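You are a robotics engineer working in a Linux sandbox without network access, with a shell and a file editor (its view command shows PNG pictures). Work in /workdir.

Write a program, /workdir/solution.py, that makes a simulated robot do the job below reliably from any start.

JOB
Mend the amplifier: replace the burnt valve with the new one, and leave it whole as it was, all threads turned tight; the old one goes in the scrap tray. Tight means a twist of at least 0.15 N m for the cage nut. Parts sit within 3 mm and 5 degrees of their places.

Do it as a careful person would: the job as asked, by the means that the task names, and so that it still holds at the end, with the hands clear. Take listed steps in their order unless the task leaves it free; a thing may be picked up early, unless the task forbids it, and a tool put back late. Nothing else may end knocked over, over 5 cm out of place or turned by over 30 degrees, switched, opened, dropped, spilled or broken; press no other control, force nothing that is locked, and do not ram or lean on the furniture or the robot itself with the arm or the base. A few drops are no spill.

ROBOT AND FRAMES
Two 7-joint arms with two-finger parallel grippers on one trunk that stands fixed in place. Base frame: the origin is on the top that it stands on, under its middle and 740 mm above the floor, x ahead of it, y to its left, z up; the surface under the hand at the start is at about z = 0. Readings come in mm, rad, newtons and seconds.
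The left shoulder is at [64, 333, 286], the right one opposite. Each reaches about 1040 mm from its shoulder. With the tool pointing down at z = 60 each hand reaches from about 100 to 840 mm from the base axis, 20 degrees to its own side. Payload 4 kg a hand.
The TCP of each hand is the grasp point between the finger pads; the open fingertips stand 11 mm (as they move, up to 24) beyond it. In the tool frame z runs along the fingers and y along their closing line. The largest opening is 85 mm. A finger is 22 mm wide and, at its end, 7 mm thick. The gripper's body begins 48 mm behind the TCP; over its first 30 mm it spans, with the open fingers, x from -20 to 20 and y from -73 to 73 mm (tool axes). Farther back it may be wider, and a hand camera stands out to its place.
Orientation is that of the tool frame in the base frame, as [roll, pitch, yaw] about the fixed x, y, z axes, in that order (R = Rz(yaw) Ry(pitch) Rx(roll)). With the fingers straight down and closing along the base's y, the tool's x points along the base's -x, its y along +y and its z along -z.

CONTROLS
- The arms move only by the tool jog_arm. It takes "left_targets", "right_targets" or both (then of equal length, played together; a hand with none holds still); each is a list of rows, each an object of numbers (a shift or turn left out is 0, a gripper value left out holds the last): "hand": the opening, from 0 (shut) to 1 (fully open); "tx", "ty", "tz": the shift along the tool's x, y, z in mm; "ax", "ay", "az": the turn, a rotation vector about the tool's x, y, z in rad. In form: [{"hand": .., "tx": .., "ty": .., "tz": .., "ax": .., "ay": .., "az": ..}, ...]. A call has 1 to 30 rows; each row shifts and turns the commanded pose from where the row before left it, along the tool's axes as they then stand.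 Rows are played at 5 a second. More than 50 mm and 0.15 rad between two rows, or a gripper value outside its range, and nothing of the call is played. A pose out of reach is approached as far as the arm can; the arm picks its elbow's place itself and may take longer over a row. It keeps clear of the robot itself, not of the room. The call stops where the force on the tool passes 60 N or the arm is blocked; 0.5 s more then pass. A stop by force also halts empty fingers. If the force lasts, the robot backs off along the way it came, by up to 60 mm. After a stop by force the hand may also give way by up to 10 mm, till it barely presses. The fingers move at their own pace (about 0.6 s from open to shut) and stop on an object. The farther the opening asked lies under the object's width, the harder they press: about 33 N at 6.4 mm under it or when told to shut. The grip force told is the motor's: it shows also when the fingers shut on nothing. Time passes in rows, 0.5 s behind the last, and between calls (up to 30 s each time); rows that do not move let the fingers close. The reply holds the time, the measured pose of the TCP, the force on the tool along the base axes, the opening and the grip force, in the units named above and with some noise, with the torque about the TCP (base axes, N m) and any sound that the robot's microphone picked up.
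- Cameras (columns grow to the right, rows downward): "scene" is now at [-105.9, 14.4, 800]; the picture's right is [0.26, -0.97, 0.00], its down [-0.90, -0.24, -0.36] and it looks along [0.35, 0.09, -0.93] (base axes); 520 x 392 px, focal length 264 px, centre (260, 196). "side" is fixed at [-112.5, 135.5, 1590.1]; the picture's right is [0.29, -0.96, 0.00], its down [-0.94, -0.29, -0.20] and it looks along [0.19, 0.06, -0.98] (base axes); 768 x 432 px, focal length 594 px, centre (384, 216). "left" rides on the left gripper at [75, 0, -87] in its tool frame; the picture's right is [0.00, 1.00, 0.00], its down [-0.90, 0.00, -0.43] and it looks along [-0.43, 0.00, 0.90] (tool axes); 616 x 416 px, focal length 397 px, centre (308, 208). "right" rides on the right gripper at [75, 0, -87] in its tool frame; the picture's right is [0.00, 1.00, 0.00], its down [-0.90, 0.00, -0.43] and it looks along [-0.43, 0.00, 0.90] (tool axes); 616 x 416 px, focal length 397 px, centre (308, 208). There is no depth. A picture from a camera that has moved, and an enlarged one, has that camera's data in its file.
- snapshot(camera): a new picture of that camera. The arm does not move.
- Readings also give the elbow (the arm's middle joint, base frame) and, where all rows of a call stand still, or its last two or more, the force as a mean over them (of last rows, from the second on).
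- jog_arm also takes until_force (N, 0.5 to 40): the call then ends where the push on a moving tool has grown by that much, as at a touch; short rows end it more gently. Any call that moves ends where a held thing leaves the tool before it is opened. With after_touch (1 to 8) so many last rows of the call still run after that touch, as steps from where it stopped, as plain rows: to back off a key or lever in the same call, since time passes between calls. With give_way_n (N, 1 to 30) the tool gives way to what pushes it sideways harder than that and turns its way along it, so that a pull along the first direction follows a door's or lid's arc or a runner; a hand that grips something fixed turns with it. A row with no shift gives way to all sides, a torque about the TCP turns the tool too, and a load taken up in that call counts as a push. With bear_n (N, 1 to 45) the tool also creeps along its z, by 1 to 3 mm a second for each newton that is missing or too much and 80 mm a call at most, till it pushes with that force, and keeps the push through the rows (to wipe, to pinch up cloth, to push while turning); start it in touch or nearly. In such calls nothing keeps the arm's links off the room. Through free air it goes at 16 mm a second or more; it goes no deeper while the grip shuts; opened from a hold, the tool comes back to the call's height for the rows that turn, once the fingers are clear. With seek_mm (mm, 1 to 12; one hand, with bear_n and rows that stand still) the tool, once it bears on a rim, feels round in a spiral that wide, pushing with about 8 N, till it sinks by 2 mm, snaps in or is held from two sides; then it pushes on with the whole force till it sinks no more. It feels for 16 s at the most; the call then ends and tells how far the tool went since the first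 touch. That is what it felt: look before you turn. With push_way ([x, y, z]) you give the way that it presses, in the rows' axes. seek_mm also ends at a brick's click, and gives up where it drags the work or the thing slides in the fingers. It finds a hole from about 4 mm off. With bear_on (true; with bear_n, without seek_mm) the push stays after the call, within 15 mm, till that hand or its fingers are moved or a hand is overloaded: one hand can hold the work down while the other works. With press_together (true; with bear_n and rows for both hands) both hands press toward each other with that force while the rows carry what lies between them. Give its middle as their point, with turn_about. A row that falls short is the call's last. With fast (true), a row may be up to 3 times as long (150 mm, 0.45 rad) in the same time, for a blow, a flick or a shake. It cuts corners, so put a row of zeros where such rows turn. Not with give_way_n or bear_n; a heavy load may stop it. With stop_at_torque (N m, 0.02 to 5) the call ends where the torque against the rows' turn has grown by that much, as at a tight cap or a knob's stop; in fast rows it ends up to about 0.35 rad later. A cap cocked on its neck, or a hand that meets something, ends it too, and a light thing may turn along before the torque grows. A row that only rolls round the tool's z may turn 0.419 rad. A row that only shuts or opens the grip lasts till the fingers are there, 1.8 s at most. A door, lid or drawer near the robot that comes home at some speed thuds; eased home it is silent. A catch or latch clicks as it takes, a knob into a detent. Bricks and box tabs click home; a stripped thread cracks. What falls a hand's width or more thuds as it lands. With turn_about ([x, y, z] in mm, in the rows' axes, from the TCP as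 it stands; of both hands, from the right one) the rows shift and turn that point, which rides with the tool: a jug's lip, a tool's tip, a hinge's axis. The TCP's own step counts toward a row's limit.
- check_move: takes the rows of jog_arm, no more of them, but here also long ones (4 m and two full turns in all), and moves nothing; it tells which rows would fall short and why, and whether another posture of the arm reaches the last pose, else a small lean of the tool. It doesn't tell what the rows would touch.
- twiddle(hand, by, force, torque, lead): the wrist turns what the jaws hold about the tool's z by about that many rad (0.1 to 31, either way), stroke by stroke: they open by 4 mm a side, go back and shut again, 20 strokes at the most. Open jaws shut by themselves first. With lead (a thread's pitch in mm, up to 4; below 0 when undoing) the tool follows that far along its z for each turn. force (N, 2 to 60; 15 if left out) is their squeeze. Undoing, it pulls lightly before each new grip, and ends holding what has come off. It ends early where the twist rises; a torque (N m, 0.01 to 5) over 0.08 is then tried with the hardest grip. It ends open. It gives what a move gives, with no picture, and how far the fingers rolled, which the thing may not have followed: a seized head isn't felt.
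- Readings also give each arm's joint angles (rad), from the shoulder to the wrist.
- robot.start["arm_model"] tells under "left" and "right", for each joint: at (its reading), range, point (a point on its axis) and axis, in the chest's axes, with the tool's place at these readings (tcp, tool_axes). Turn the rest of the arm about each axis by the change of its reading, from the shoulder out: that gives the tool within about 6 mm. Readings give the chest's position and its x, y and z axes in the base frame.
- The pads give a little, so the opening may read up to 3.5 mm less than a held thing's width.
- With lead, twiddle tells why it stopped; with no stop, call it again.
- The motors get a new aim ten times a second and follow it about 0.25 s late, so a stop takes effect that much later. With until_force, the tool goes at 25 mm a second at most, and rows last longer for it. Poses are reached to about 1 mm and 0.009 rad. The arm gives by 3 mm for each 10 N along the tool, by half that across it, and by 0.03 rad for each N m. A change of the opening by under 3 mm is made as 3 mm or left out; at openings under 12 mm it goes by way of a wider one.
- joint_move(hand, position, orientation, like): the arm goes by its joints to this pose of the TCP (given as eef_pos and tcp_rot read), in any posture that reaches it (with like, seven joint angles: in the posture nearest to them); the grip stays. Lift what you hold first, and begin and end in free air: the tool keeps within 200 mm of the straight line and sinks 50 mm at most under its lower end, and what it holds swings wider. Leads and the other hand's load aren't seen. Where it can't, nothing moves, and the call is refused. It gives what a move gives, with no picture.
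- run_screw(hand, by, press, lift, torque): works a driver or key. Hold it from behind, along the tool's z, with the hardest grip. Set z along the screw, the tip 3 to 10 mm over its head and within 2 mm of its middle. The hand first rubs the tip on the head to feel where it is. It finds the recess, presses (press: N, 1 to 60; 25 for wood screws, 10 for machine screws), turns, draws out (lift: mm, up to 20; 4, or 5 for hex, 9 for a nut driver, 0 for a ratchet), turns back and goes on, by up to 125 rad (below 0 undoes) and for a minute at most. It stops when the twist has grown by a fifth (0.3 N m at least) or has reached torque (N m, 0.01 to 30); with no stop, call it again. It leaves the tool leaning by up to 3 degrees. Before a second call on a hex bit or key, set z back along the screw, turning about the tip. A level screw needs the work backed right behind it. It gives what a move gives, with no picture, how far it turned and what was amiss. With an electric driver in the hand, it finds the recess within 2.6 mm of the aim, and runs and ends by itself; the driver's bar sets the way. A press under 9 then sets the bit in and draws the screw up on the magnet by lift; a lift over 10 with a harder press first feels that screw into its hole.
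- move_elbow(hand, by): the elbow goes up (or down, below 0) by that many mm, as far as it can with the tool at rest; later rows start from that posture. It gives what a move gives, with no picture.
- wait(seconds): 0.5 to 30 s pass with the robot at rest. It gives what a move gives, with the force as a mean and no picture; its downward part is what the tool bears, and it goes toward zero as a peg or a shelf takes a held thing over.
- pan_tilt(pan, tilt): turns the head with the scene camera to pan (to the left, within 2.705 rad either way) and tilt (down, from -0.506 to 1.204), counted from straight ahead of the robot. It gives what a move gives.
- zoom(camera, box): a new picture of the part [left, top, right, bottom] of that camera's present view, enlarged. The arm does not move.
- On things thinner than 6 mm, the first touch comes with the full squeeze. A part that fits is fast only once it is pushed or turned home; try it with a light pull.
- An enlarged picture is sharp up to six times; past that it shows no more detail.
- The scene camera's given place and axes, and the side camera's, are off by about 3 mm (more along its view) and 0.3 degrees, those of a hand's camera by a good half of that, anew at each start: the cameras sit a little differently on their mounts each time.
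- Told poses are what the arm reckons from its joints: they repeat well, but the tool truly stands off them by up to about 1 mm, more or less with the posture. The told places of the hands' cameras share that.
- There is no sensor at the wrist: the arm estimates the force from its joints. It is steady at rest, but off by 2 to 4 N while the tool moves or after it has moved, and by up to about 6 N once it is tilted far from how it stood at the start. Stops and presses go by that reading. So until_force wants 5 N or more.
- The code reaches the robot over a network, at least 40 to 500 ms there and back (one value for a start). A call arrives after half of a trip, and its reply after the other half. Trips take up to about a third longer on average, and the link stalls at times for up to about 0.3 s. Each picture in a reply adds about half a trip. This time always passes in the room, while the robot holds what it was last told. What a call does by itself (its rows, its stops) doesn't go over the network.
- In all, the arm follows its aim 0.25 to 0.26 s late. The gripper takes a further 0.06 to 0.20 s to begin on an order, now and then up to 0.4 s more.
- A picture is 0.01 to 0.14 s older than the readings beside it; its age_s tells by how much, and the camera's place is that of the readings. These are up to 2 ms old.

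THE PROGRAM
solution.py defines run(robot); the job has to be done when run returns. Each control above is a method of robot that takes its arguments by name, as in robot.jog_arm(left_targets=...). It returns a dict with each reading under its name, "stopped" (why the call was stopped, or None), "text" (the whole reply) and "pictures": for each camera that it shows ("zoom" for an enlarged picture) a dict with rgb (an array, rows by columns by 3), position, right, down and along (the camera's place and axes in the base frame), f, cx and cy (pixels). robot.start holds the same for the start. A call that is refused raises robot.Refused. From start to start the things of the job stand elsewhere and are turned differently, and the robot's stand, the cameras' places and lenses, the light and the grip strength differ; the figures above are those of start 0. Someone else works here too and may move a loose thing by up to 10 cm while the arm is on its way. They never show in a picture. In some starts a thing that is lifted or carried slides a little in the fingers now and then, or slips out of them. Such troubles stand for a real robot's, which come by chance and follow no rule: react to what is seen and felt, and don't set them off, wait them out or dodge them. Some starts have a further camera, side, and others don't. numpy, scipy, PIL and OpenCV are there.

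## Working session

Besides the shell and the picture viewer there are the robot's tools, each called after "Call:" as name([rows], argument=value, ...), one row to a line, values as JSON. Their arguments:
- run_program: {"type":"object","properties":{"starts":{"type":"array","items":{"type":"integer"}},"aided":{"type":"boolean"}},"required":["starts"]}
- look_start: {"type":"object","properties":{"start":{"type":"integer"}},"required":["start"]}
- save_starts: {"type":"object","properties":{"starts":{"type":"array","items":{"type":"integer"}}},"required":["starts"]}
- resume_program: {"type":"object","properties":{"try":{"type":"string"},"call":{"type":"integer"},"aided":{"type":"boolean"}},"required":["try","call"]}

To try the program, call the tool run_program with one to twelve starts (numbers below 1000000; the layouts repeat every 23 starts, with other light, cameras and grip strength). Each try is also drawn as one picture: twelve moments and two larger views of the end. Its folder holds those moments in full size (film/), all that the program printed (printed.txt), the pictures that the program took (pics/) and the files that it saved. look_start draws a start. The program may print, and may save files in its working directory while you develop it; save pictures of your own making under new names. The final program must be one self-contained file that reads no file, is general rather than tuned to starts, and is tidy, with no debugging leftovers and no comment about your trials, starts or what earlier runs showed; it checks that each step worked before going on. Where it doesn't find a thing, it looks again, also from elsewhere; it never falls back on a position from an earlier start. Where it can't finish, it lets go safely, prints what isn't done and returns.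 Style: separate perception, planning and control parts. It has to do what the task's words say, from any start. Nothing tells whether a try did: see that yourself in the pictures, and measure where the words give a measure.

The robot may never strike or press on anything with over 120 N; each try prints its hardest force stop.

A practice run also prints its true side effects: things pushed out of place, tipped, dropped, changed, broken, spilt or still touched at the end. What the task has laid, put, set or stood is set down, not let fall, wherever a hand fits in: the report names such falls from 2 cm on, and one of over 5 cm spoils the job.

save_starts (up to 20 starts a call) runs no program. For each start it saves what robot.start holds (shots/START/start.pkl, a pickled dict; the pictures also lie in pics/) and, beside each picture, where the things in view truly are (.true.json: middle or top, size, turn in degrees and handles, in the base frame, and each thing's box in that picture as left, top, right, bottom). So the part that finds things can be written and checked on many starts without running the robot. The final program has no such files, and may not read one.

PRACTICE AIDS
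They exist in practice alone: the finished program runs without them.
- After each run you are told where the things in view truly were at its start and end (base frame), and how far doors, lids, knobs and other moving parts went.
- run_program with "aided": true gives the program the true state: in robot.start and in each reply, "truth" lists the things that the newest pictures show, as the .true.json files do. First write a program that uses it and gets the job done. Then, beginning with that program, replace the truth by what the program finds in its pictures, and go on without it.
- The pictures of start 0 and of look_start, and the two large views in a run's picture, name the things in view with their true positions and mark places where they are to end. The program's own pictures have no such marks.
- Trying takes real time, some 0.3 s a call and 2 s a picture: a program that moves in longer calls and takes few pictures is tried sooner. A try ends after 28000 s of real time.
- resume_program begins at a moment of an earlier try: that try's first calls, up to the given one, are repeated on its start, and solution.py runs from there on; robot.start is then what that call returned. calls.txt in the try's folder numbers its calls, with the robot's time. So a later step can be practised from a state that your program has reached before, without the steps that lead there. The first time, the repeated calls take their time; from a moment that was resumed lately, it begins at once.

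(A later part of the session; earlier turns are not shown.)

View /tmp/m0.png

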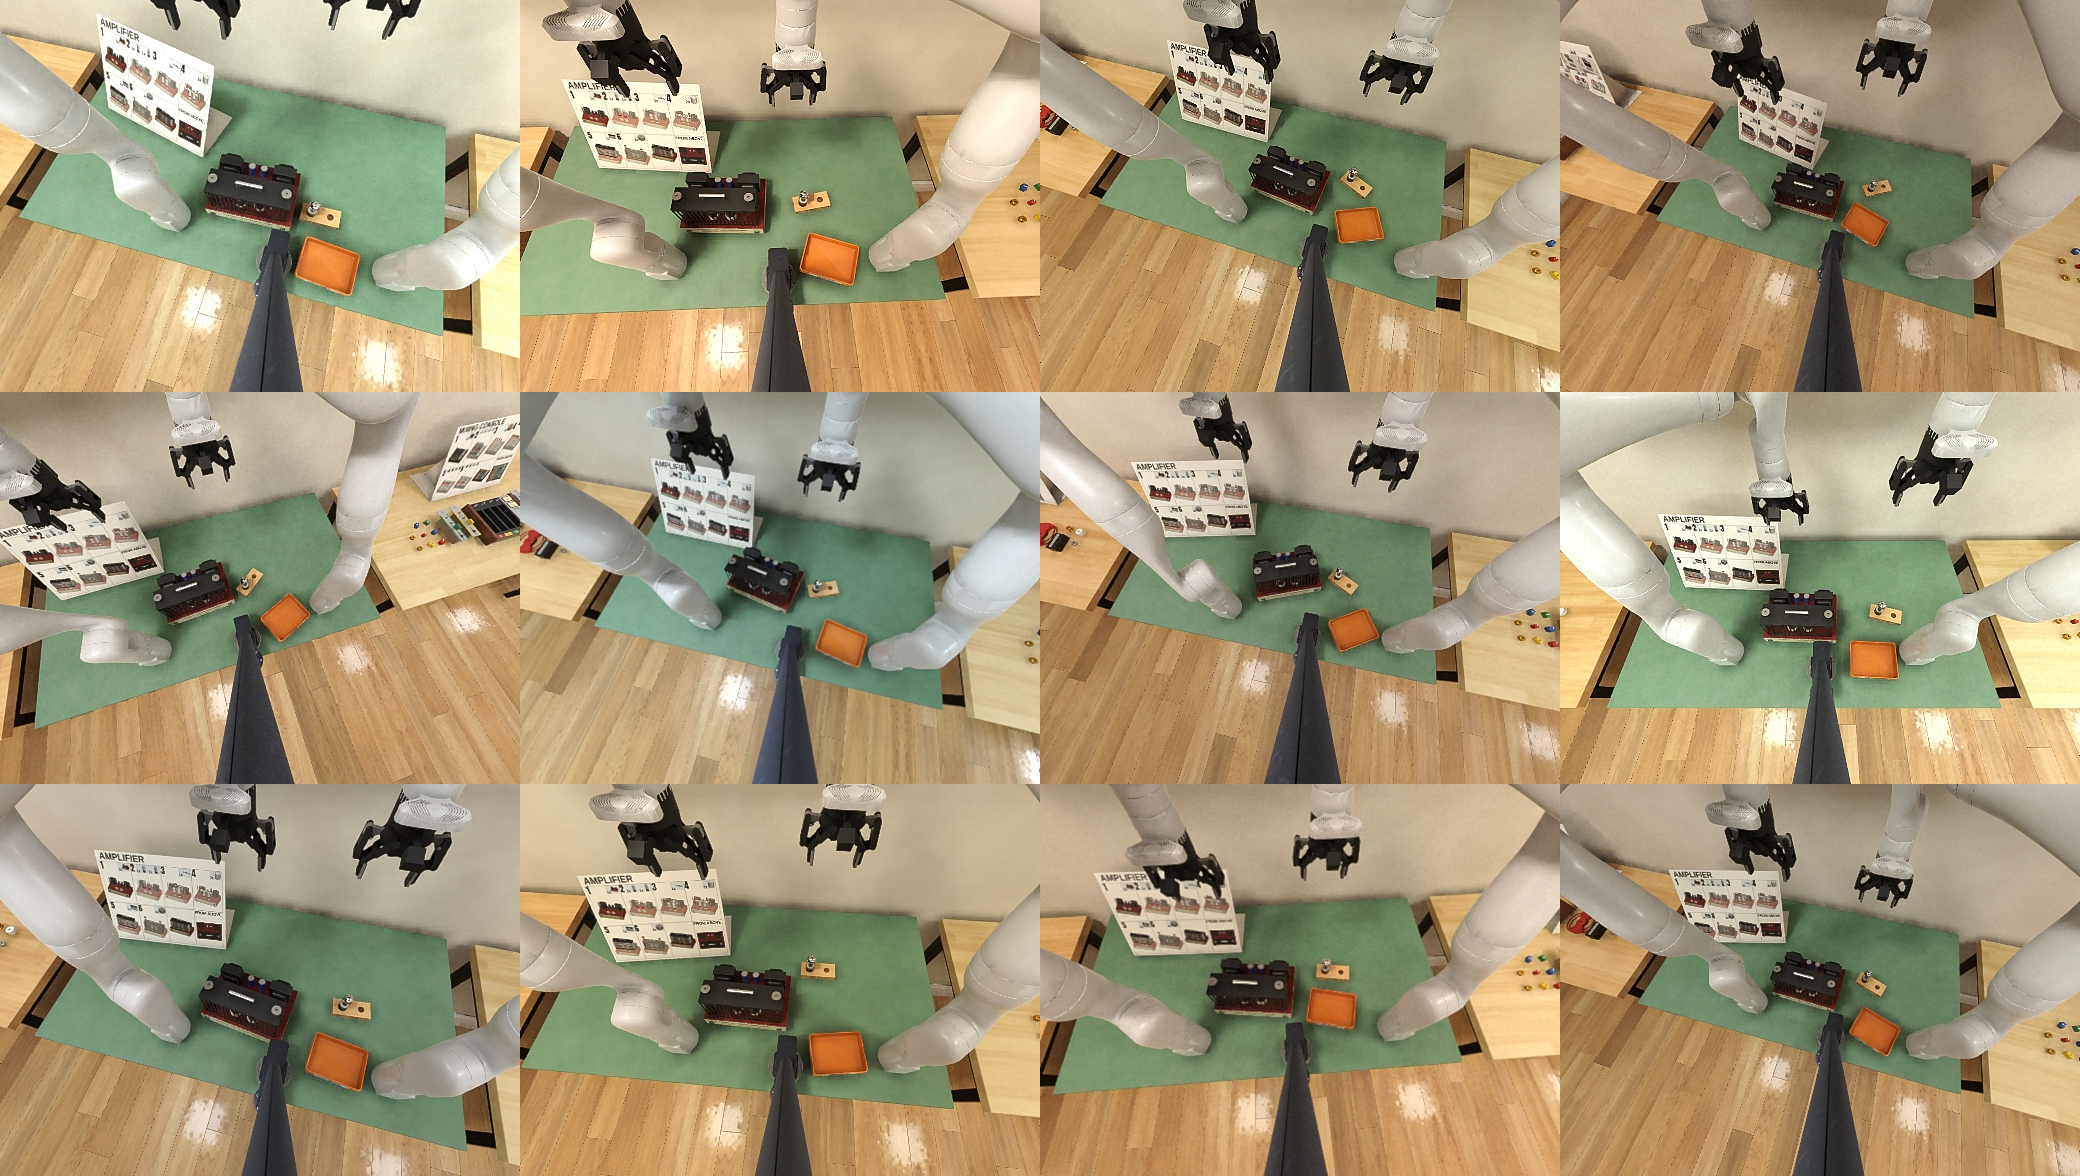

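View /tmp/m1.png

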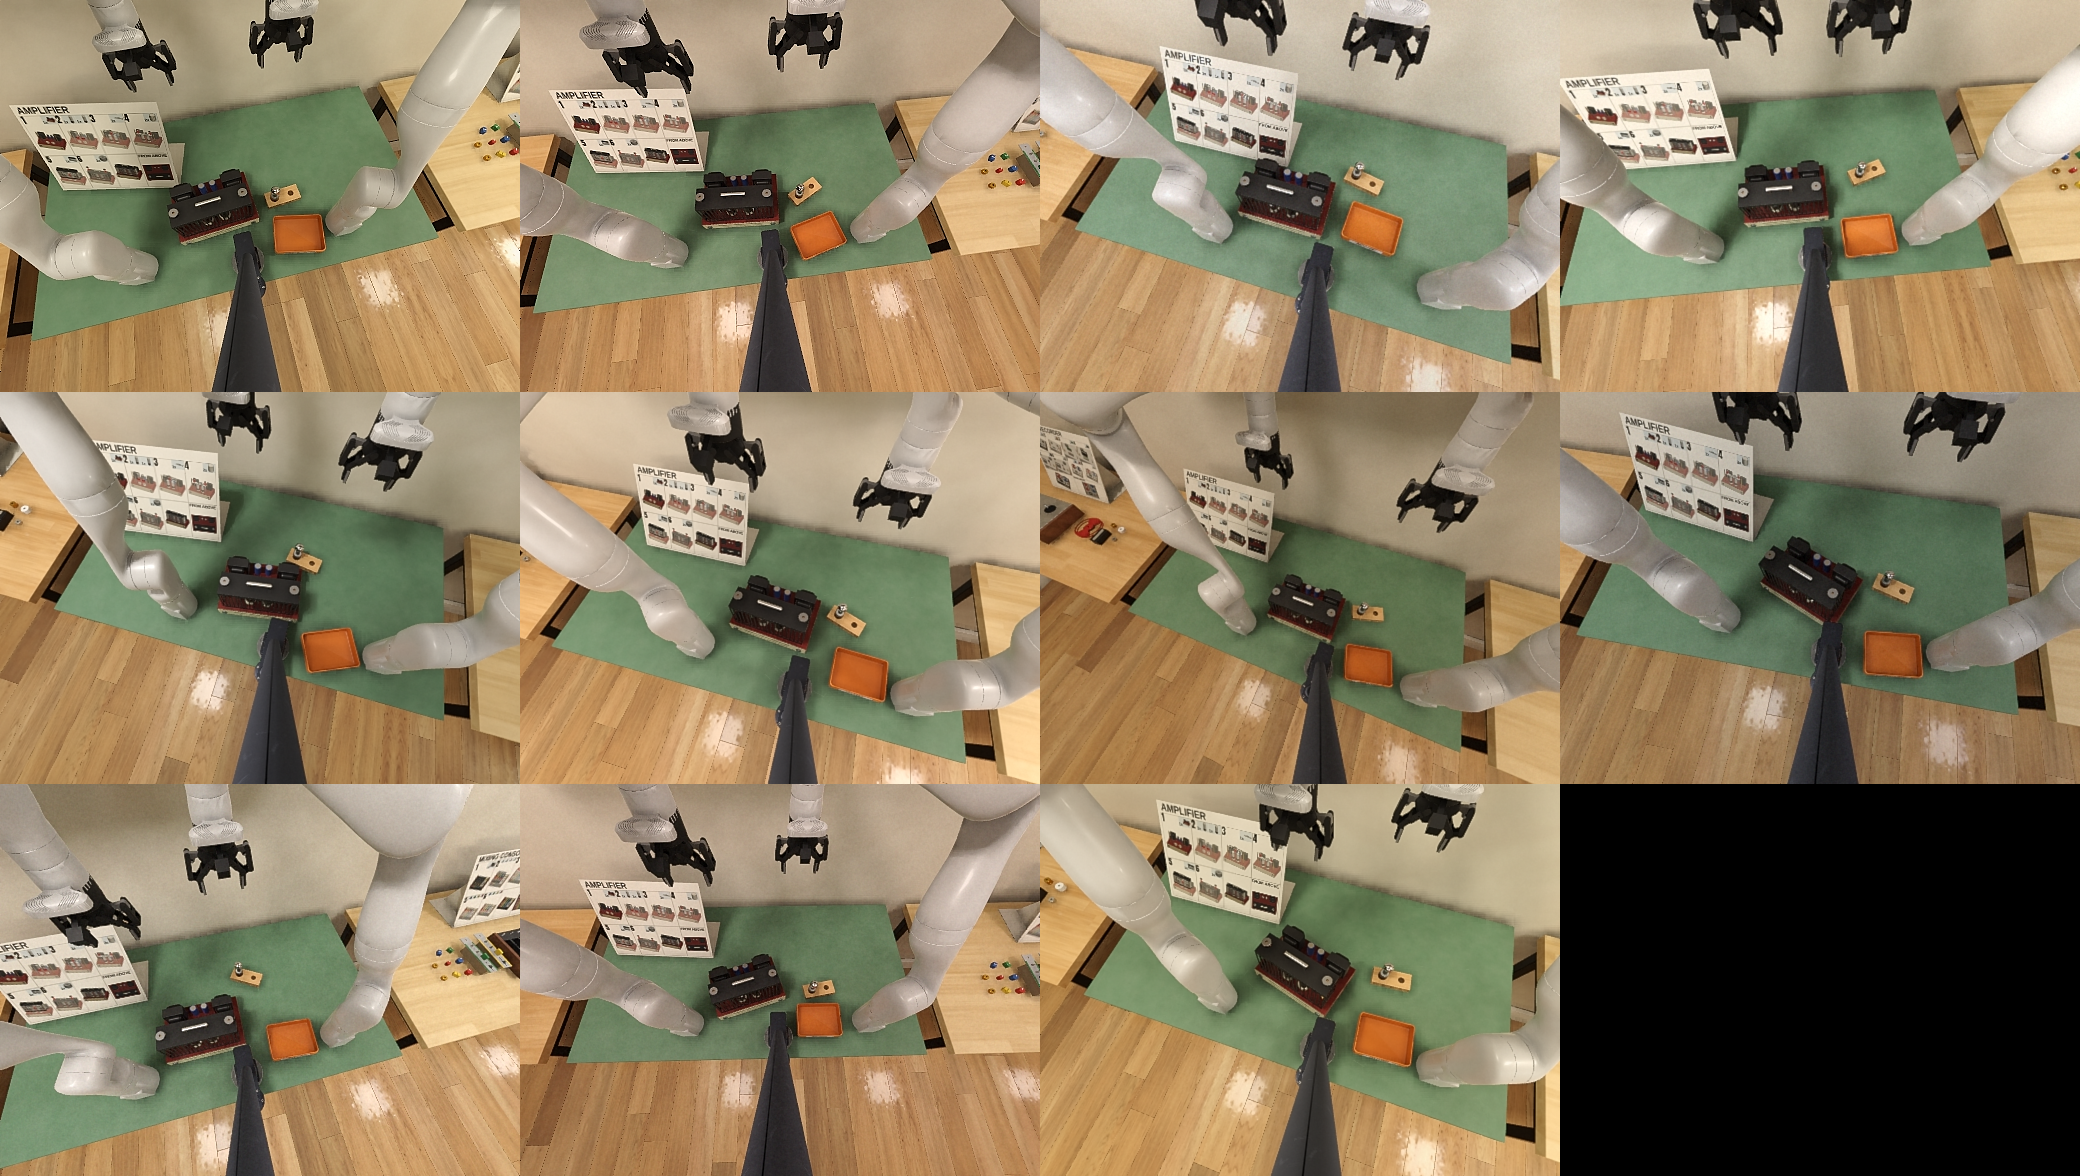

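```bash
cd /workdir; cat > solution.py <<'EOF'
import numpy as np, pickle
from PIL import Image
def run(robot):
    print(robot.start.get('truth'))
    def z(cam, box, name):
        r = robot.zoom(camera=cam, box=box)
        p = r['pictures']['zoom']
        print(name, {k:(v.shape if k=='rgb' else v) for k,v in p.items()}, r['clock'])
        Image.fromarray(p['rgb']).save(name+'.png')
        return r
    r = z('scene',[90,10,220,160],'leaf')
    print(r['text'])
    z('scene',[95,30,160,90],'leaf_a')
    z('scene',[150,50,215,110],'leaf_b')
    z('scene',[100,70,165,130],'leaf_c')
    z('scene',[150,95,215,155],'leaf_d')
    z('scene',[195,145,315,235],'amp')
    z('scene',[290,185,370,245],'stand')
    z('left',[360,60,616,330],'lleaf')
EOF
```

```text
(no output)
```

Call:
run_program(starts=[0], aided=true)

```text
start 0: the program crashed; ended at 1 s after 1 calls; force stops 0; side effects: none; picture: runs/003_start0/film.png
truly, at the start (base frame, mm): amplifier chassis middle [186.0, 109.0, 94.0], turned -88.0 degrees; valve cage middle [143.0, 107.0, 128.0], turned -88.0 degrees; new valve middle [175.0, -76.0, 55.0], turned -180.0 degrees; cage nut middle [139.0, 203.0, 184.0], turned -88.0 degrees; cage nut middle [146.0, 11.0, 184.0], turned -88.0 degrees; scrap tray top [30.0, -151.0, 2.0], turned -95.0 degrees
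truly, at the end (base frame, mm): amplifier chassis middle [186.0, 109.0, 94.0], turned -88.0 degrees; valve cage middle [143.0, 107.0, 128.0], turned -88.0 degrees; new valve middle [175.0, -76.0, 55.0], turned -180.0 degrees; cage nut middle [139.0, 203.0, 184.0], turned -88.0 degrees; cage nut middle [146.0, 11.0, 184.0], turned -88.0 degrees; scrap tray top [30.0, -151.0, 2.0], turned -95.0 degrees
[{'name': 'amplifier chassis', 'centre': [186.0, 109.0, 94.0], 'size': [260.0, 184.0, 188.0], 'yaw': -88.0, 'tilt': 0, 'foot_top_z': [0.0, 188.0]}, {'name': 'valve cage', 'centre': [143.0, 107.0, 128.0], 'size': [226.0, 68.0, 145.0], 'yaw': -88.0, 'tilt': 0, 'foot_top_z': [55.0, 200.0]}, {'name': 'new valve', 'centre': [175.0, -76.0, 55.0], 'size': [31.0, 31.0, 90.0], 'yaw': -180.0, 'tilt': 0, 'foot_top_z': [10.0, 100.0]}, {'name': 'cage nut', 'centre': [139.0, 203.0, 184.0], 'size': [25.0, 24.0, 15.0], 'yaw': -88.0, 'tilt': 0, 'foot_top_z': [176.0, 191.0]}, {'name': 'cage nut', 'centre': [146.0, 11.0, 184.0], 'size': [25.0, 24.0, 15.0], 'yaw': -88.0, 'tilt': 0, 'foot_top_z': [176.0, 191.0]}, {'name': 'scrap tray', 'top': [30.0, -151.0, 2.0], 'size': [150.0, 110.0], 'yaw': -95.0}]
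Traceback (most recent call last):
  File "solution.py", line 11, in run
    r = z('scene',[90,10,220,160],'leaf')
  File "solution.py", line 8, in z
    print(name, {k:(v.shape if k=='rgb' else v) for k,v in p.items()}, r['clock'])
                                                                       ~^^^^^^^^^
KeyError: 'clock'
```

```bash
cd /workdir; sed -i "s/, r\['clock'\])/, list(r))/" solution.py; ls -R runs/003_start0
```

```text
runs/003_start0:
calls.txt
film
film.png
pics
printed.txt
solution.py

runs/003_start0/film:
00_0s.png
01_0s.png
02_0s.png
03_0s.png
04_0s.png
05_0s.png
06_1s.png
07_1s.png
08_1s.png
09_1s.png
10_1s.png
11_1s.png

runs/003_start0/pics:
000_left.json
000_left.png
000_right.json
000_right.png
000_scene.json
000_scene.png
000_side.json
000_side.png
001_zoom.json
001_zoom.png
```

Call:
run_program(starts=[0], aided=true)

```text
start 0: the program ran to its end; ended at 5 s after 8 calls; force stops 0; side effects: none; picture: runs/004_start0/film.png
truly, at the start (base frame, mm): amplifier chassis middle [186.0, 109.0, 94.0], turned -88.0 degrees; valve cage middle [143.0, 107.0, 128.0], turned -88.0 degrees; new valve middle [175.0, -76.0, 55.0], turned -180.0 degrees; cage nut middle [139.0, 203.0, 184.0], turned -88.0 degrees; cage nut middle [146.0, 11.0, 184.0], turned -88.0 degrees; scrap tray top [30.0, -151.0, 2.0], turned -95.0 degrees
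truly, at the end (base frame, mm): amplifier chassis middle [186.0, 109.0, 94.0], turned -88.0 degrees; valve cage middle [143.0, 107.0, 128.0], turned -88.0 degrees; new valve middle [175.0, -76.0, 55.0], turned -180.0 degrees; cage nut middle [139.0, 203.0, 184.0], turned -88.0 degrees; cage nut middle [146.0, 11.0, 184.0], turned -88.0 degrees; scrap tray top [30.0, -151.0, 2.0], turned -95.0 degrees
d cy of its own
leaf_a {'position': array([-105.9,   14.4,  800. ]), 'right': array([ 0.2567, -0.9665,  0.    ]), 'down': array([-0.9008, -0.2392, -0.3624]), 'along': array([ 0.3502,  0.093 , -0.932 ]), 'f': 1722.8, 'cx': 1125.7, 'cy': 1084.5, 'age_s': 0.035, 'rgb': (392, 520, 3)} ['stopped', 'text', '6.53 times; it has an f, cx and cy of its own', 'truth', 'pictures']
leaf_b {'position': array([-105.9,   14.4,  800. ]), 'right': array([ 0.2567, -0.9665,  0.    ]), 'down': array([-0.9008, -0.2392, -0.3624]), 'along': array([ 0.3502,  0.093 , -0.932 ]), 'f': 1722.8, 'cx': 766.3, 'cy': 953.9, 'age_s': 0.033, 'rgb': (392, 520, 3)} ['stopped', 'text', '6.53 times; it has an f, cx and cy of its own', 'truth', 'pictures']
leaf_c {'position': array([-105.9,   14.4,  800. ]), 'right': array([ 0.2567, -0.9665,  0.    ]), 'down': array([-0.9008, -0.2392, -0.3624]), 'along': array([ 0.3502,  0.093 , -0.932 ]), 'f': 1722.8, 'cx': 1093.0, 'cy': 823.2, 'age_s': 0.038, 'rgb': (392, 520, 3)} ['stopped', 'text', '6.53 times; it has an f, cx and cy of its own', 'truth', 'pictures']
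leaf_d {'position': array([-105.9,   14.4,  800. ]), 'right': array([ 0.2567, -0.9665,  0.    ]), 'down': array([-0.9008, -0.2392, -0.3624]), 'along': array([ 0.3502,  0.093 , -0.932 ]), 'f': 1722.8, 'cx': 766.3, 'cy': 659.9, 'age_s': 0.036, 'rgb': (392, 520, 3)} ['stopped', 'text', '6.53 times; it has an f, cx and cy of its own', 'truth', 'pictures']
amp {'position': array([-105.9,   14.4,  800. ]), 'right': array([ 0.2567, -0.9665,  0.    ]), 'down': array([-0.9008, -0.2392, -0.3624]), 'along': array([ 0.3502,  0.093 , -0.932 ]), 'f': 1142.7, 'cx': 281.7, 'cy': 222.0, 'age_s': 0.014, 'rgb': (392, 520, 3)} ['stopped', 'text', '4.33 times; it has an f, cx and cy of its own', 'truth', 'pictures']
stand {'position': array([-105.9,   14.4,  800. ]), 'right': array([ 0.2567, -0.9665,  0.    ]), 'down': array([-0.9008, -0.2392, -0.3624]), 'along': array([ 0.3502,  0.093 , -0.932 ]), 'f': 1714.0, 'cx': -195.0, 'cy': 72.5, 'age_s': 0.036, 'rgb': (392, 520, 3)} ['stopped', 'text', '6.50 times; it has an f, cx and cy of its own', 'truth', 'pictures']
lleaf {'position': array([222.7, 229.5, 563.4]), 'right': array([-4.0e-04,  1.0e+00,  1.9e-03]), 'down': array([ 9.034e-01, -5.000e-04,  4.289e-01]), 'along': array([ 0.4289,  0.0018, -0.9034]), 'f': 611.0, 'cx': 141.5, 'cy': 228.0, 'age_s': 0.029, 'rgb': (416, 616, 3)} ['stopped', 'text', '1.54 times; it has an f, cx and cy of its own', 'truth', 'pictures']
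```

```bash
cd /workdir; ls runs/004_start0 runs/004_start0/*/; cat runs/004_start0/calls.txt; head -c 1500 runs/004_start0/printed.txt; python3 -c "
from PIL import Image
W=Image.new('RGB',(520*3,392*2))
for i,n in enumerate(['leaf_a','leaf_b','amp','leaf_c','leaf_d','stand']):
    W.paste(Image.open(f'runs/004_start0/{n}.png'),(520*(i%3),392*(i//3)))
W.save('/tmp/m.png')
"
```

```text
runs/004_start0:
amp.png
calls.txt
film
film.png
leaf.png
leaf_a.png
leaf_b.png
leaf_c.png
leaf_d.png
lleaf.png
pics
printed.txt
solution.py
stand.png

runs/004_start0/film/:
00_0s.png
01_0s.png
02_0s.png
03_0s.png
04_0s.png
05_0s.png
06_5s.png
07_5s.png
08_5s.png
09_5s.png
10_5s.png
11_5s.png

runs/004_start0/pics/:
000_left.json
000_left.png
000_right.json
000_right.png
000_scene.json
000_scene.png
000_side.json
000_side.png
001_zoom.json
001_zoom.png
002_zoom.json
002_zoom.png
003_zoom.json
003_zoom.png
004_zoom.json
004_zoom.png
005_zoom.json
005_zoom.png
006_zoom.json
006_zoom.png
007_zoom.json
007_zoom.png
008_zoom.json
008_zoom.png
1 0.2 s zoom
2 0.9 s zoom
3 1.5 s zoom
4 2.1 s zoom
5 2.7 s zoom
6 3.3 s zoom
7 3.9 s zoom
8 4.5 s zoom
[{'name': 'amplifier chassis', 'centre': [186.0, 109.0, 94.0], 'size': [260.0, 184.0, 188.0], 'yaw': -88.0, 'tilt': 0, 'foot_top_z': [0.0, 188.0]}, {'name': 'valve cage', 'centre': [143.0, 107.0, 128.0], 'size': [226.0, 68.0, 145.0], 'yaw': -88.0, 'tilt': 0, 'foot_top_z': [55.0, 200.0]}, {'name': 'new valve', 'centre': [175.0, -76.0, 55.0], 'size': [31.0, 31.0, 90.0], 'yaw': -180.0, 'tilt': 0, 'foot_top_z': [10.0, 100.0]}, {'name': 'cage nut', 'centre': [139.0, 203.0, 184.0], 'size': [25.0, 24.0, 15.0], 'yaw': -88.0, 'tilt': 0, 'foot_top_z': [176.0, 191.0]}, {'name': 'cage nut', 'centre': [146.0, 11.0, 184.0], 'size': [25.0, 24.0, 15.0], 'yaw': -88.0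, 'tilt': 0, 'foot_top_z': [176.0, 191.0]}, {'name': 'scrap tray', 'top': [30.0, -151.0, 2.0], 'size': [150.0, 110.0], 'yaw': -95.0}]
leaf {'position': array([-105.9,   14.4,  800. ]), 'right': array([ 0.2567, -0.9665,  0.    ]), 'down': array([-0.9008, -0.2392, -0.3624]), 'along': array([ 0.3502,  0.093 , -0.932 ]), 'f': 689.1, 'cx': 534.4, 'cy': 486.1, 'age_s': 0.031, 'rgb': (392, 520, 3)} ['stopped', 'text', '2.61 times; it has an f, cx and cy of its own', 'truth', 'pictures']
2.61 times; it has an f, cx and cy of its own
leaf_a {'position': array([-105.9,   14.4,  800. ]), 'right': array([ 0.2567, -0.9665,  0.    ]), 'down': array([-0.9008, -0.2392, -0.3624]), 'along': array([ 0.3502,  0.093 , -0.932 ]), 'f': 1722.8, 'cx': 1125.7, 'cy': 1084.5, 'age_s': 0.035, 'rgb': (392, 520, 3)} ['stopped', 'text', '6.53 times; it has an f,
```

View /tmp/m.png

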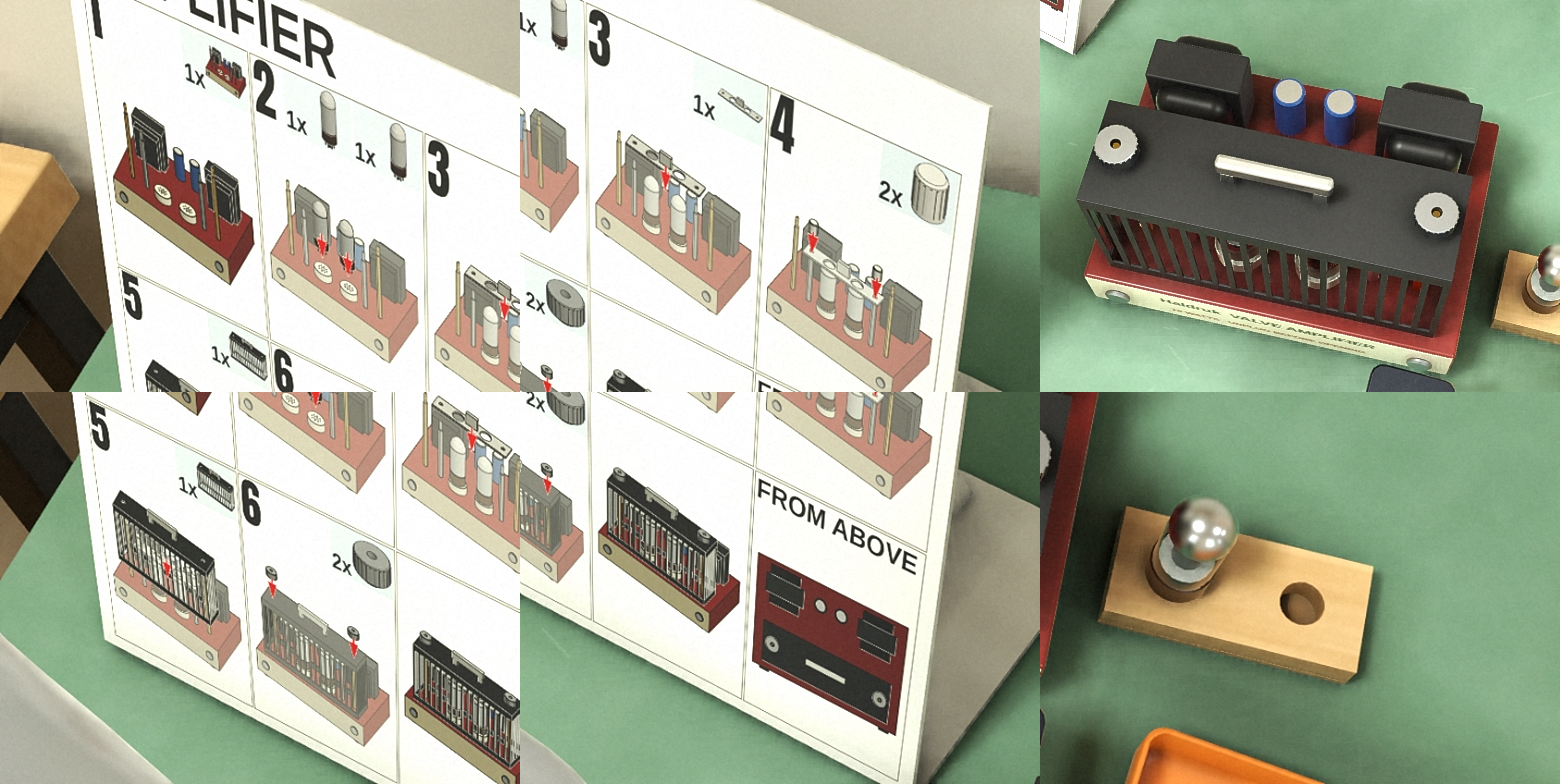

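```bash
mkdir -p /workdir/dev; cd /workdir/dev; cat > lib0.py <<'EOF'
import numpy as np, pickle, time, json
from PIL import Image
from scipy.spatial.transform import Rotation as Rot
np.set_printoptions(precision=2, suppress=True, linewidth=200)

def down(yaw):
    "tool pointing down; yaw = direction (base) of the tool's x, where the camera sits"
    return Rot.from_euler('z', yaw).as_matrix() @ np.diag([1., -1., -1.])

class Bot:
    def __init__(s, robot):
        s.r = robot; s.last = dict(robot.start); s.n = 0
    def call(s, name, quiet=False, **k):
        t = time.time()
        r = getattr(s.r, name)(**k)
        s.last.update(r)
        s.n += 1
        if not quiet:
            extra = [l for l in r['text'].split('\n') if not l.startswith(('left_', 'right_', 'chest', 'head', 'clock'))]
            h = k.get('hand') or ('left' if 'left_targets' in k else 'right' if 'right_targets' in k else None)
            msg = f"[{s.n}] {name} t={r.get('clock')} "
            if h and h+'_eef_pos' in r:
                msg += f"{h} p={r[h+'_eef_pos']} r={r[h+'_tcp_rot']} F={r[h+'_ft_force']} M={r[h+'_moment']} w={r[h+'_gripper_width']} g={r[h+'_finger_force']}"
            print(msg, 'stopped', r['stopped'], extra, list(r.get('pictures', {})), flush=True)
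        return r
    def pose(s, h):
        return np.array(s.last[h+'_eef_pos'], float), Rot.from_euler('xyz', s.last[h+'_tcp_rot']).as_matrix()
    def rows(s, h, p, R=None, hand=None, step=45., astep=0.14, p0=None, R0=None):
        if p0 is None: p0, R0 = s.pose(h)
        if R is None: R = R0
        p = np.array(p, float)
        rv = Rot.from_matrix(R0.T @ R).as_rotvec()
        n = int(max(1, np.ceil(np.linalg.norm(p-p0)/step), np.ceil(np.linalg.norm(rv)/astep)))
        out = []
        for i in range(n):
            Ri = R0 @ Rot.from_rotvec(rv*i/n).as_matrix()
            d = Ri.T @ (p-p0)/n
            row = dict(tx=d[0], ty=d[1], tz=d[2], ax=rv[0]/n, ay=rv[1]/n, az=rv[2]/n)
            row = {k: float(v) for k, v in row.items()}
            if hand is not None: row['hand'] = float(hand)
            out.append(row)
        return out
    def move(s, h, p, R=None, hand=None, step=45., **k):
        rows = s.rows(h, p, R, hand, step)
        while rows:
            r = s.call('jog_arm', **{h+'_targets': rows[:30]}, **k)
            rows = rows[30:]
            if r['stopped']: break
        return r
    def grip(s, h, w):
        return s.call('jog_arm', **{h+'_targets': [{'hand': float(np.clip(w/85., 0, 1))}]})
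    def save(s, p, name):
        Image.fromarray(p['rgb']).save(name+'.png')
        json.dump({k: (np.asarray(v).tolist()) for k, v in p.items() if k != 'rgb'}, open(name+'.json', 'w'))
    def snap(s, cam, name=None):
        r = s.call('snapshot', quiet=True, camera=cam)
        p = r['pictures'][cam]
        if name: s.save(p, name)
        return p
    def zoom(s, cam, box, name=None):
        r = s.call('zoom', quiet=True, camera=cam, box=[int(b) for b in box])
        p = r['pictures']['zoom']
        if name: s.save(p, name)
        return p
    def thing(s, name):
        return [t for t in s.last['truth'] if t['name'] == name]
EOF
cat > e1.py <<'EOF'
def run(robot):
    b = Bot(robot)
    t=time.time()
    r = b.move('left', [260, 400, 330], down(np.pi) @ Rot.from_euler('y', 0).as_matrix())
    print(time.time()-t); print(r['text']); print(list(r))
    b.snap('left', 'leaf1')
    r = b.move('right', [150, -50, 330], down(-np.pi/2))
    b.snap('right', 'amp1')
    r = b.move('right', [143, 60, 300], down(-np.pi/2))
    b.snap('right', 'amp2')
    r = b.move('right', [143, 107, 300], down(0))
    b.snap('right', 'amp3')
    print(r['text'])
    print(b.last['truth'])
EOF
cat lib0.py e1.py > ../solution.py
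```

```text
(no output)
```

Call:
run_program(starts=[0], aided=true)

```text
start 0: the program ran to its end; ended at 13 s after 8 calls; force stops 0; side effects: none; picture: runs/005_start0/film.png
truly, at the start (base frame, mm): amplifier chassis middle [186.0, 109.0, 94.0], turned -88.0 degrees; valve cage middle [143.0, 107.0, 128.0], turned -88.0 degrees; new valve middle [175.0, -76.0, 55.0], turned -180.0 degrees; cage nut middle [139.0, 203.0, 184.0], turned -88.0 degrees; cage nut middle [146.0, 11.0, 184.0], turned -88.0 degrees; scrap tray top [30.0, -151.0, 2.0], turned -95.0 degrees
truly, at the end (base frame, mm): amplifier chassis middle [186.0, 109.0, 94.0], turned -88.0 degrees; valve cage middle [143.0, 107.0, 128.0], turned -88.0 degrees; new valve middle [175.0, -76.0, 55.0], turned -180.0 degrees; cage nut middle [139.0, 203.0, 184.0], turned -88.0 degrees; cage nut middle [146.0, 11.0, 184.0], turned -88.0 degrees; scrap tray top [30.0, -151.0, 2.0], turned -95.0 degrees; amplifier leaflet middle [426.0, 497.0, 133.0], turned -105.0 degrees; valve stand middle [175.0, -106.0, 11.0], turned -90.0 degrees; scrap tray middle [30.0, -151.0, 18.0], turned -95.0 degrees
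ht p=[142.8, 83.9, 299.6] r=[-3.138, 0.003, -0.768] F=[-0.7, -0.9, 1.4] M=[-0.03, 0.11, 0.1] w=85.1 g=0.2 stopped None ['right hand out of reach, approached as far as the arm can: row 7 (row 7: joint 6, 7 at its end (1 is at the shoulder); short by 4.0 mm and 0.105 rad)', "right joints allow a turn about the tool's z of: [6.283, 0.0]"] []
clock: 12.1
left_eef_pos: [259.7, 399.9, 330.2]
left_tcp_rot: [-3.142, 0.0, -3.141]
left_ft_force: [-1.7, -0.5, 0.2]
left_moment: [-0.02, -0.31, -0.1]
left_gripper_width: 85.1
left_finger_force: 0.0
left_joint angles: [1.117, -0.548, 0.813, 2.004, 0.389, 1.539, 2.747]
left_elbow: [-28.1, 527.0, 646.9]
right_eef_pos: [142.8, 83.9, 299.6]
right_tcp_rot: [-3.138, 0.003, -0.768]
right_ft_force: [-0.7, -0.9, 1.4]
right_moment: [-0.03, 0.11, 0.1]
right_gripper_width: 85.1
right_finger_force: 0.2
right_joint angles: [0.717, 1.161, -2.077, 1.525, 1.134, 2.049, 3.058]
right_elbow: [358.9, -88.9, 459.0]
right hand out of reach, approached as far as the arm can: row 7 (row 7: joint 6, 7 at its end (1 is at the shoulder); short by 4.0 mm and 0.105 rad)
right joints allow a turn about the tool's z of: [6.283, 0.0]
chest position: [0.1, 0.0, 285.7]
chest axes: [[1.0, 0.0, 0.0], [0.0, 1.0, 0.0], [0.0, 0.0, 1.0]]
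head pan, tilt: [0.26, 1.201]
[{'name': 'amplifier chassis', 'centre': [186.0, 109.0, 94.0], 'size': [260.0, 184.0, 188.0], 'yaw': -88.0, 'tilt': 0, 'foot_top_z': [0.0, 188.0]}, {'name': 'valve cage', 'centre': [143.0, 107.0, 128.0], 'size': [226.0, 68.0, 145.0], 'yaw': -88.0, 'tilt': 0, 'foot_top_z': [55.0, 200.0]}, {'name': 'new valve', 'centre': [175.0, -76.0, 55.0], 'size': [31.0, 31.0, 90.0], 'yaw': -180.0, 'tilt': 0, 'foot_top_z': [10.0, 100.0]}, {'name': 'cage nut', 'centre': [139.0, 203.0, 184.0], 'size': [25.0, 24.0, 15.0], 'yaw': -88.0, 'tilt': 0, 'foot_top_z': [176.0, 191.0]}, {'name': 'cage nut', 'centre': [146.0, 11.0, 184.0], 'size': [25.0, 24.0, 15.0], 'yaw': -88.0, 'tilt': 0, 'foot_top_z': [176.0, 191.0]}, {'name': 'scrap tray', 'top': [30.0, -151.0, 2.0], 'size': [150.0, 110.0], 'yaw': -95.0}, {'name': 'amplifier leaflet', 'centre': [426.0, 497.0, 133.0], 'size': [420.0, 193.0, 265.0], 'yaw': -105.0, 'tilt': 0, 'foot_top_z': [0.0, 265.0]}, {'name': 'valve stand', 'centre': [175.0, -106.0, 11.0], 'size': [120.0, 54.0, 22.0], 'yaw': -90.0, 'tilt': 0, 'foot_top_z': [0.0, 22.0]}, {'name': 'scrap tray', 'centre': [30.0, -151.0, 18.0], 'size': [160.0, 120.0, 35.0], 'yaw': -95.0, 'tilt': 0, 'foot_top_z': [0.0, 35.0]}]
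```

```bash
cd /workdir; cat > dev/mont.py <<'EOF'
import sys
from PIL import Image, ImageDraw
cols=int(sys.argv[1]); fs=sys.argv[2:]
ims=[Image.open(f).convert('RGB') for f in fs]
w=max(i.width for i in ims); h=max(i.height for i in ims)
W=Image.new('RGB',(w*cols,h*((len(ims)+cols-1)//cols)))
for k,(i,f) in enumerate(zip(ims,fs)):
    W.paste(i,(w*(k%cols),h*(k//cols)))
    ImageDraw.Draw(W).text((w*(k%cols)+3,h*(k//cols)+2),'/'.join(f.split('/')[-2:]),fill=(255,255,0))
W.save('/tmp/m.png')
EOF
grep -E '^\[[0-9]|^[0-9]' runs/005_start0/printed.txt; cd runs/005_start0; python3 ../../dev/mont.py 2 leaf1.png amp1.png amp2.png amp3.png
```

```text
[1] jog_arm t=1.9 left p=[259.9, 400.1, 329.7] r=[-3.138, 0.0, 3.14] F=[-1.6, -0.5, 0.6] M=[0.01, -0.22, -0.11] w=85.1 g=0.2 stopped None ["left joints allow a turn about the tool's z of: [1.222, -6.283]"] []
1.0654802322387695
[3] jog_arm t=6.8 right p=[149.6, -50.8, 330.7] r=[-3.138, -0.001, -1.566] F=[0.1, -0.5, 0.9] M=[-0.02, 0.12, 0.1] w=85.1 g=0.1 stopped None ["right joints allow a turn about the tool's z of: [6.283, -0.873]"] []
[5] jog_arm t=9.2 right p=[143.1, 60.8, 299.4] r=[3.136, -0.002, -1.571] F=[-1.0, -0.9, 0.6] M=[-0.01, 0.08, 0.08] w=85.1 g=0.0 stopped None ["right joints allow a turn about the tool's z of: [6.283, -0.698]"] []
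[7] jog_arm t=12.1 right p=[142.8, 83.9, 299.6] r=[-3.138, 0.003, -0.768] F=[-0.7, -0.9, 1.4] M=[-0.03, 0.11, 0.1] w=85.1 g=0.2 stopped None ['right hand out of reach, approached as far as the arm can: row 7 (row 7: joint 6, 7 at its end (1 is at the shoulder); short by 4.0 mm and 0.105 rad)', "right joints allow a turn about the tool's z of: [6.283, 0.0]"] []
```

View /tmp/m.png

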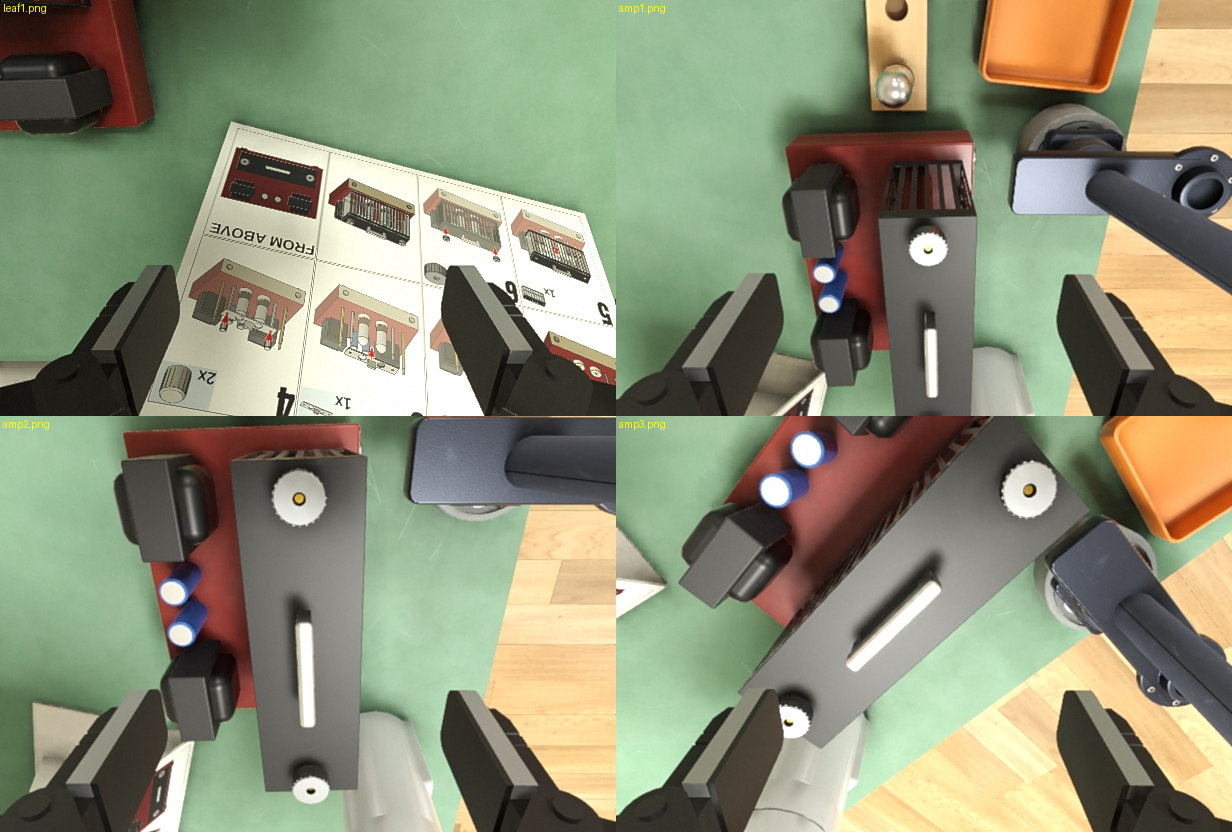

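View /workdir/runs/005_start0/film.png

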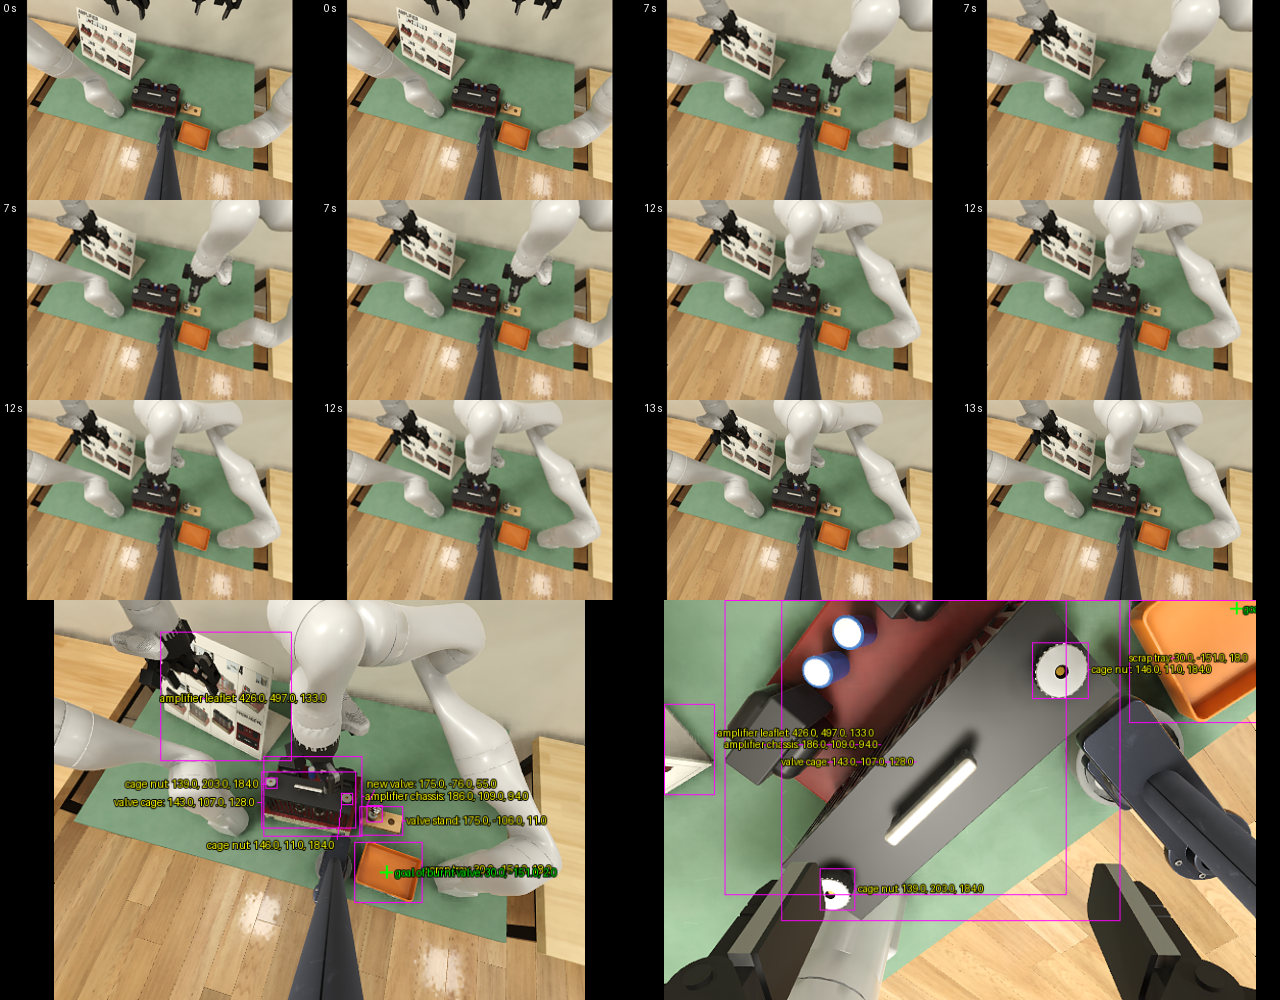

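```bash
cd /workdir/dev; cat > e2.py <<'EOF'
def run(robot):
    b = Bot(robot)
    h='right'
    R = down(np.radians(-88))
    b.move(h, [146, 11, 260], R, hand=45/85)
    b.move(h, [146, 11, 225], R)
    b.snap(h,'n0')
    b.move(h, [146, 11, 203], R)
    b.snap(h,'n1')
    r=b.call('twiddle', hand=h, by=-6.3, lead=-1.0)
    print(r['text']); 
    b.snap(h,'n2'); print(b.thing('cage nut'))
    for i in range(3):
        r=b.call('twiddle', hand=h, by=-12.6, lead=-1.0)
        b.snap(h,f'n{3+i}'); print(b.thing('cage nut'))
        if r[h+'_finger_force']>5: break
EOF
cat lib0.py e2.py > ../solution.py
```

```text
(no output)
```

Call:
run_program(starts=[0], aided=true)

```text
start 0: the program ran to its end; ended at 235 s after 13 calls; force stops 0; side effects: amp nut1 is still touched; picture: runs/006_start0/film.png
truly, at the start (base frame, mm): amplifier chassis middle [186.0, 109.0, 94.0], turned -88.0 degrees; valve cage middle [143.0, 107.0, 128.0], turned -88.0 degrees; new valve middle [175.0, -76.0, 55.0], turned -180.0 degrees; cage nut middle [139.0, 203.0, 184.0], turned -88.0 degrees; cage nut middle [146.0, 11.0, 184.0], turned -88.0 degrees; scrap tray top [30.0, -151.0, 2.0], turned -95.0 degrees
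truly, at the end (base frame, mm): amplifier chassis middle [186.0, 109.0, 94.0], turned -88.0 degrees; valve cage middle [143.0, 107.0, 128.0], turned -88.0 degrees; new valve middle [175.0, -76.0, 55.0], turned -180.0 degrees; cage nut middle [139.0, 203.0, 184.0], turned -88.0 degrees; cage nut middle [146.0, 11.0, 195.0], turned 127.0 degrees; scrap tray top [30.0, -151.0, 2.0], turned -95.0 degrees; valve stand middle [175.0, -106.0, 11.0], turned -90.0 degrees; scrap tray middle [30.0, -151.0, 18.0], turned -95.0 degrees
0, 0.1, 0.0]
left_mean force: [-0.03, 0.02, -0.06]
left_moment: [0.0, 0.01, 0.02]
left_gripper_width: 85.1
left_finger_force: 0.0
left_joint angles: [0.967, -0.138, 0.463, 1.431, 0.063, 1.834, 2.651]
left_elbow: [33.9, 378.8, 703.1]
right_eef_pos: [145.7, 11.5, 204.1]
right_tcp_rot: [-3.136, -0.007, -1.527]
right_ft_force: [0.8, -0.6, 0.7]
right_mean force: [0.71, -0.59, 0.64]
right_moment: [-0.05, 0.23, 0.12]
right_gripper_width: 36.0
right_finger_force: 0.1
right_joint angles: [0.403, 0.778, -1.555, 1.925, 0.812, 1.318, 2.539]
right_elbow: [332.0, -227.0, 589.8]
chest position: [0.1, 0.0, 285.7]
chest axes: [[1.0, 0.0, 0.0], [0.0, 1.0, 0.0], [0.0, 0.0, 1.0]]
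head pan, tilt: [0.26, 1.201]
fingers rolled: -6.301
strokes: 3
[{'name': 'cage nut', 'centre': [139.0, 203.0, 184.0], 'size': [25.0, 24.0, 15.0], 'yaw': -88.0, 'tilt': 0, 'foot_top_z': [176.0, 191.0]}, {'name': 'cage nut', 'centre': [146.0, 11.0, 185.0], 'size': [25.0, 24.0, 15.0], 'yaw': -88.0, 'tilt': 0, 'foot_top_z': [177.0, 192.0]}]
[8] twiddle t=113.3 right p=[145.4, 11.4, 206.6] r=[-3.124, -0.004, -1.483] F=[0.6, -1.3, 0.8] M=[0.03, 0.18, 0.1] w=36.0 g=0.0 stopped None ['fingers rolled: -12.601', 'strokes: 5'] []
[{'name': 'cage nut', 'centre': [139.0, 203.0, 184.0], 'size': [25.0, 24.0, 15.0], 'yaw': -88.0, 'tilt': 0, 'foot_top_z': [176.0, 191.0]}, {'name': 'cage nut', 'centre': [146.0, 11.0, 187.0], 'size': [25.0, 24.0, 15.0], 'yaw': -85.0, 'tilt': 0, 'foot_top_z': [179.0, 194.0]}]
[10] twiddle t=182.2 right p=[145.6, 12.1, 209.3] r=[-3.126, -0.004, -1.442] F=[-0.7, -0.9, -0.1] M=[0.06, 0.07, 0.07] w=36.0 g=0.1 stopped None ['fingers rolled: -12.601', 'strokes: 5'] []
[{'name': 'cage nut', 'centre': [139.0, 203.0, 184.0], 'size': [25.0, 24.0, 15.0], 'yaw': -88.0, 'tilt': 0, 'foot_top_z': [176.0, 191.0]}, {'name': 'cage nut', 'centre': [146.0, 11.0, 189.0], 'size': [25.0, 24.0, 15.0], 'yaw': -83.0, 'tilt': 0, 'foot_top_z': [181.0, 196.0]}]
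[12] twiddle t=234.6 right p=[145.5, 11.3, 216.3] r=[-3.126, -0.004, -0.914] F=[-0.7, 0.2, -0.4] M=[-0.18, 0.01, 0.07] w=23.6 g=32.7 stopped it has come off its thread and is still held ['fingers rolled: -9.948', 'strokes: 4', 'stopped: it has come off its thread and is still held'] []
[{'name': 'cage nut', 'centre': [139.0, 203.0, 184.0], 'size': [25.0, 24.0, 15.0], 'yaw': -88.0, 'tilt': 0, 'foot_top_z': [176.0, 191.0]}, {'name': 'cage nut', 'centre': [146.0, 11.0, 195.0], 'size': [25.0, 24.0, 15.0], 'yaw': 127.0, 'tilt': 2, 'foot_top_z': [187.0, 203.0]}]
```

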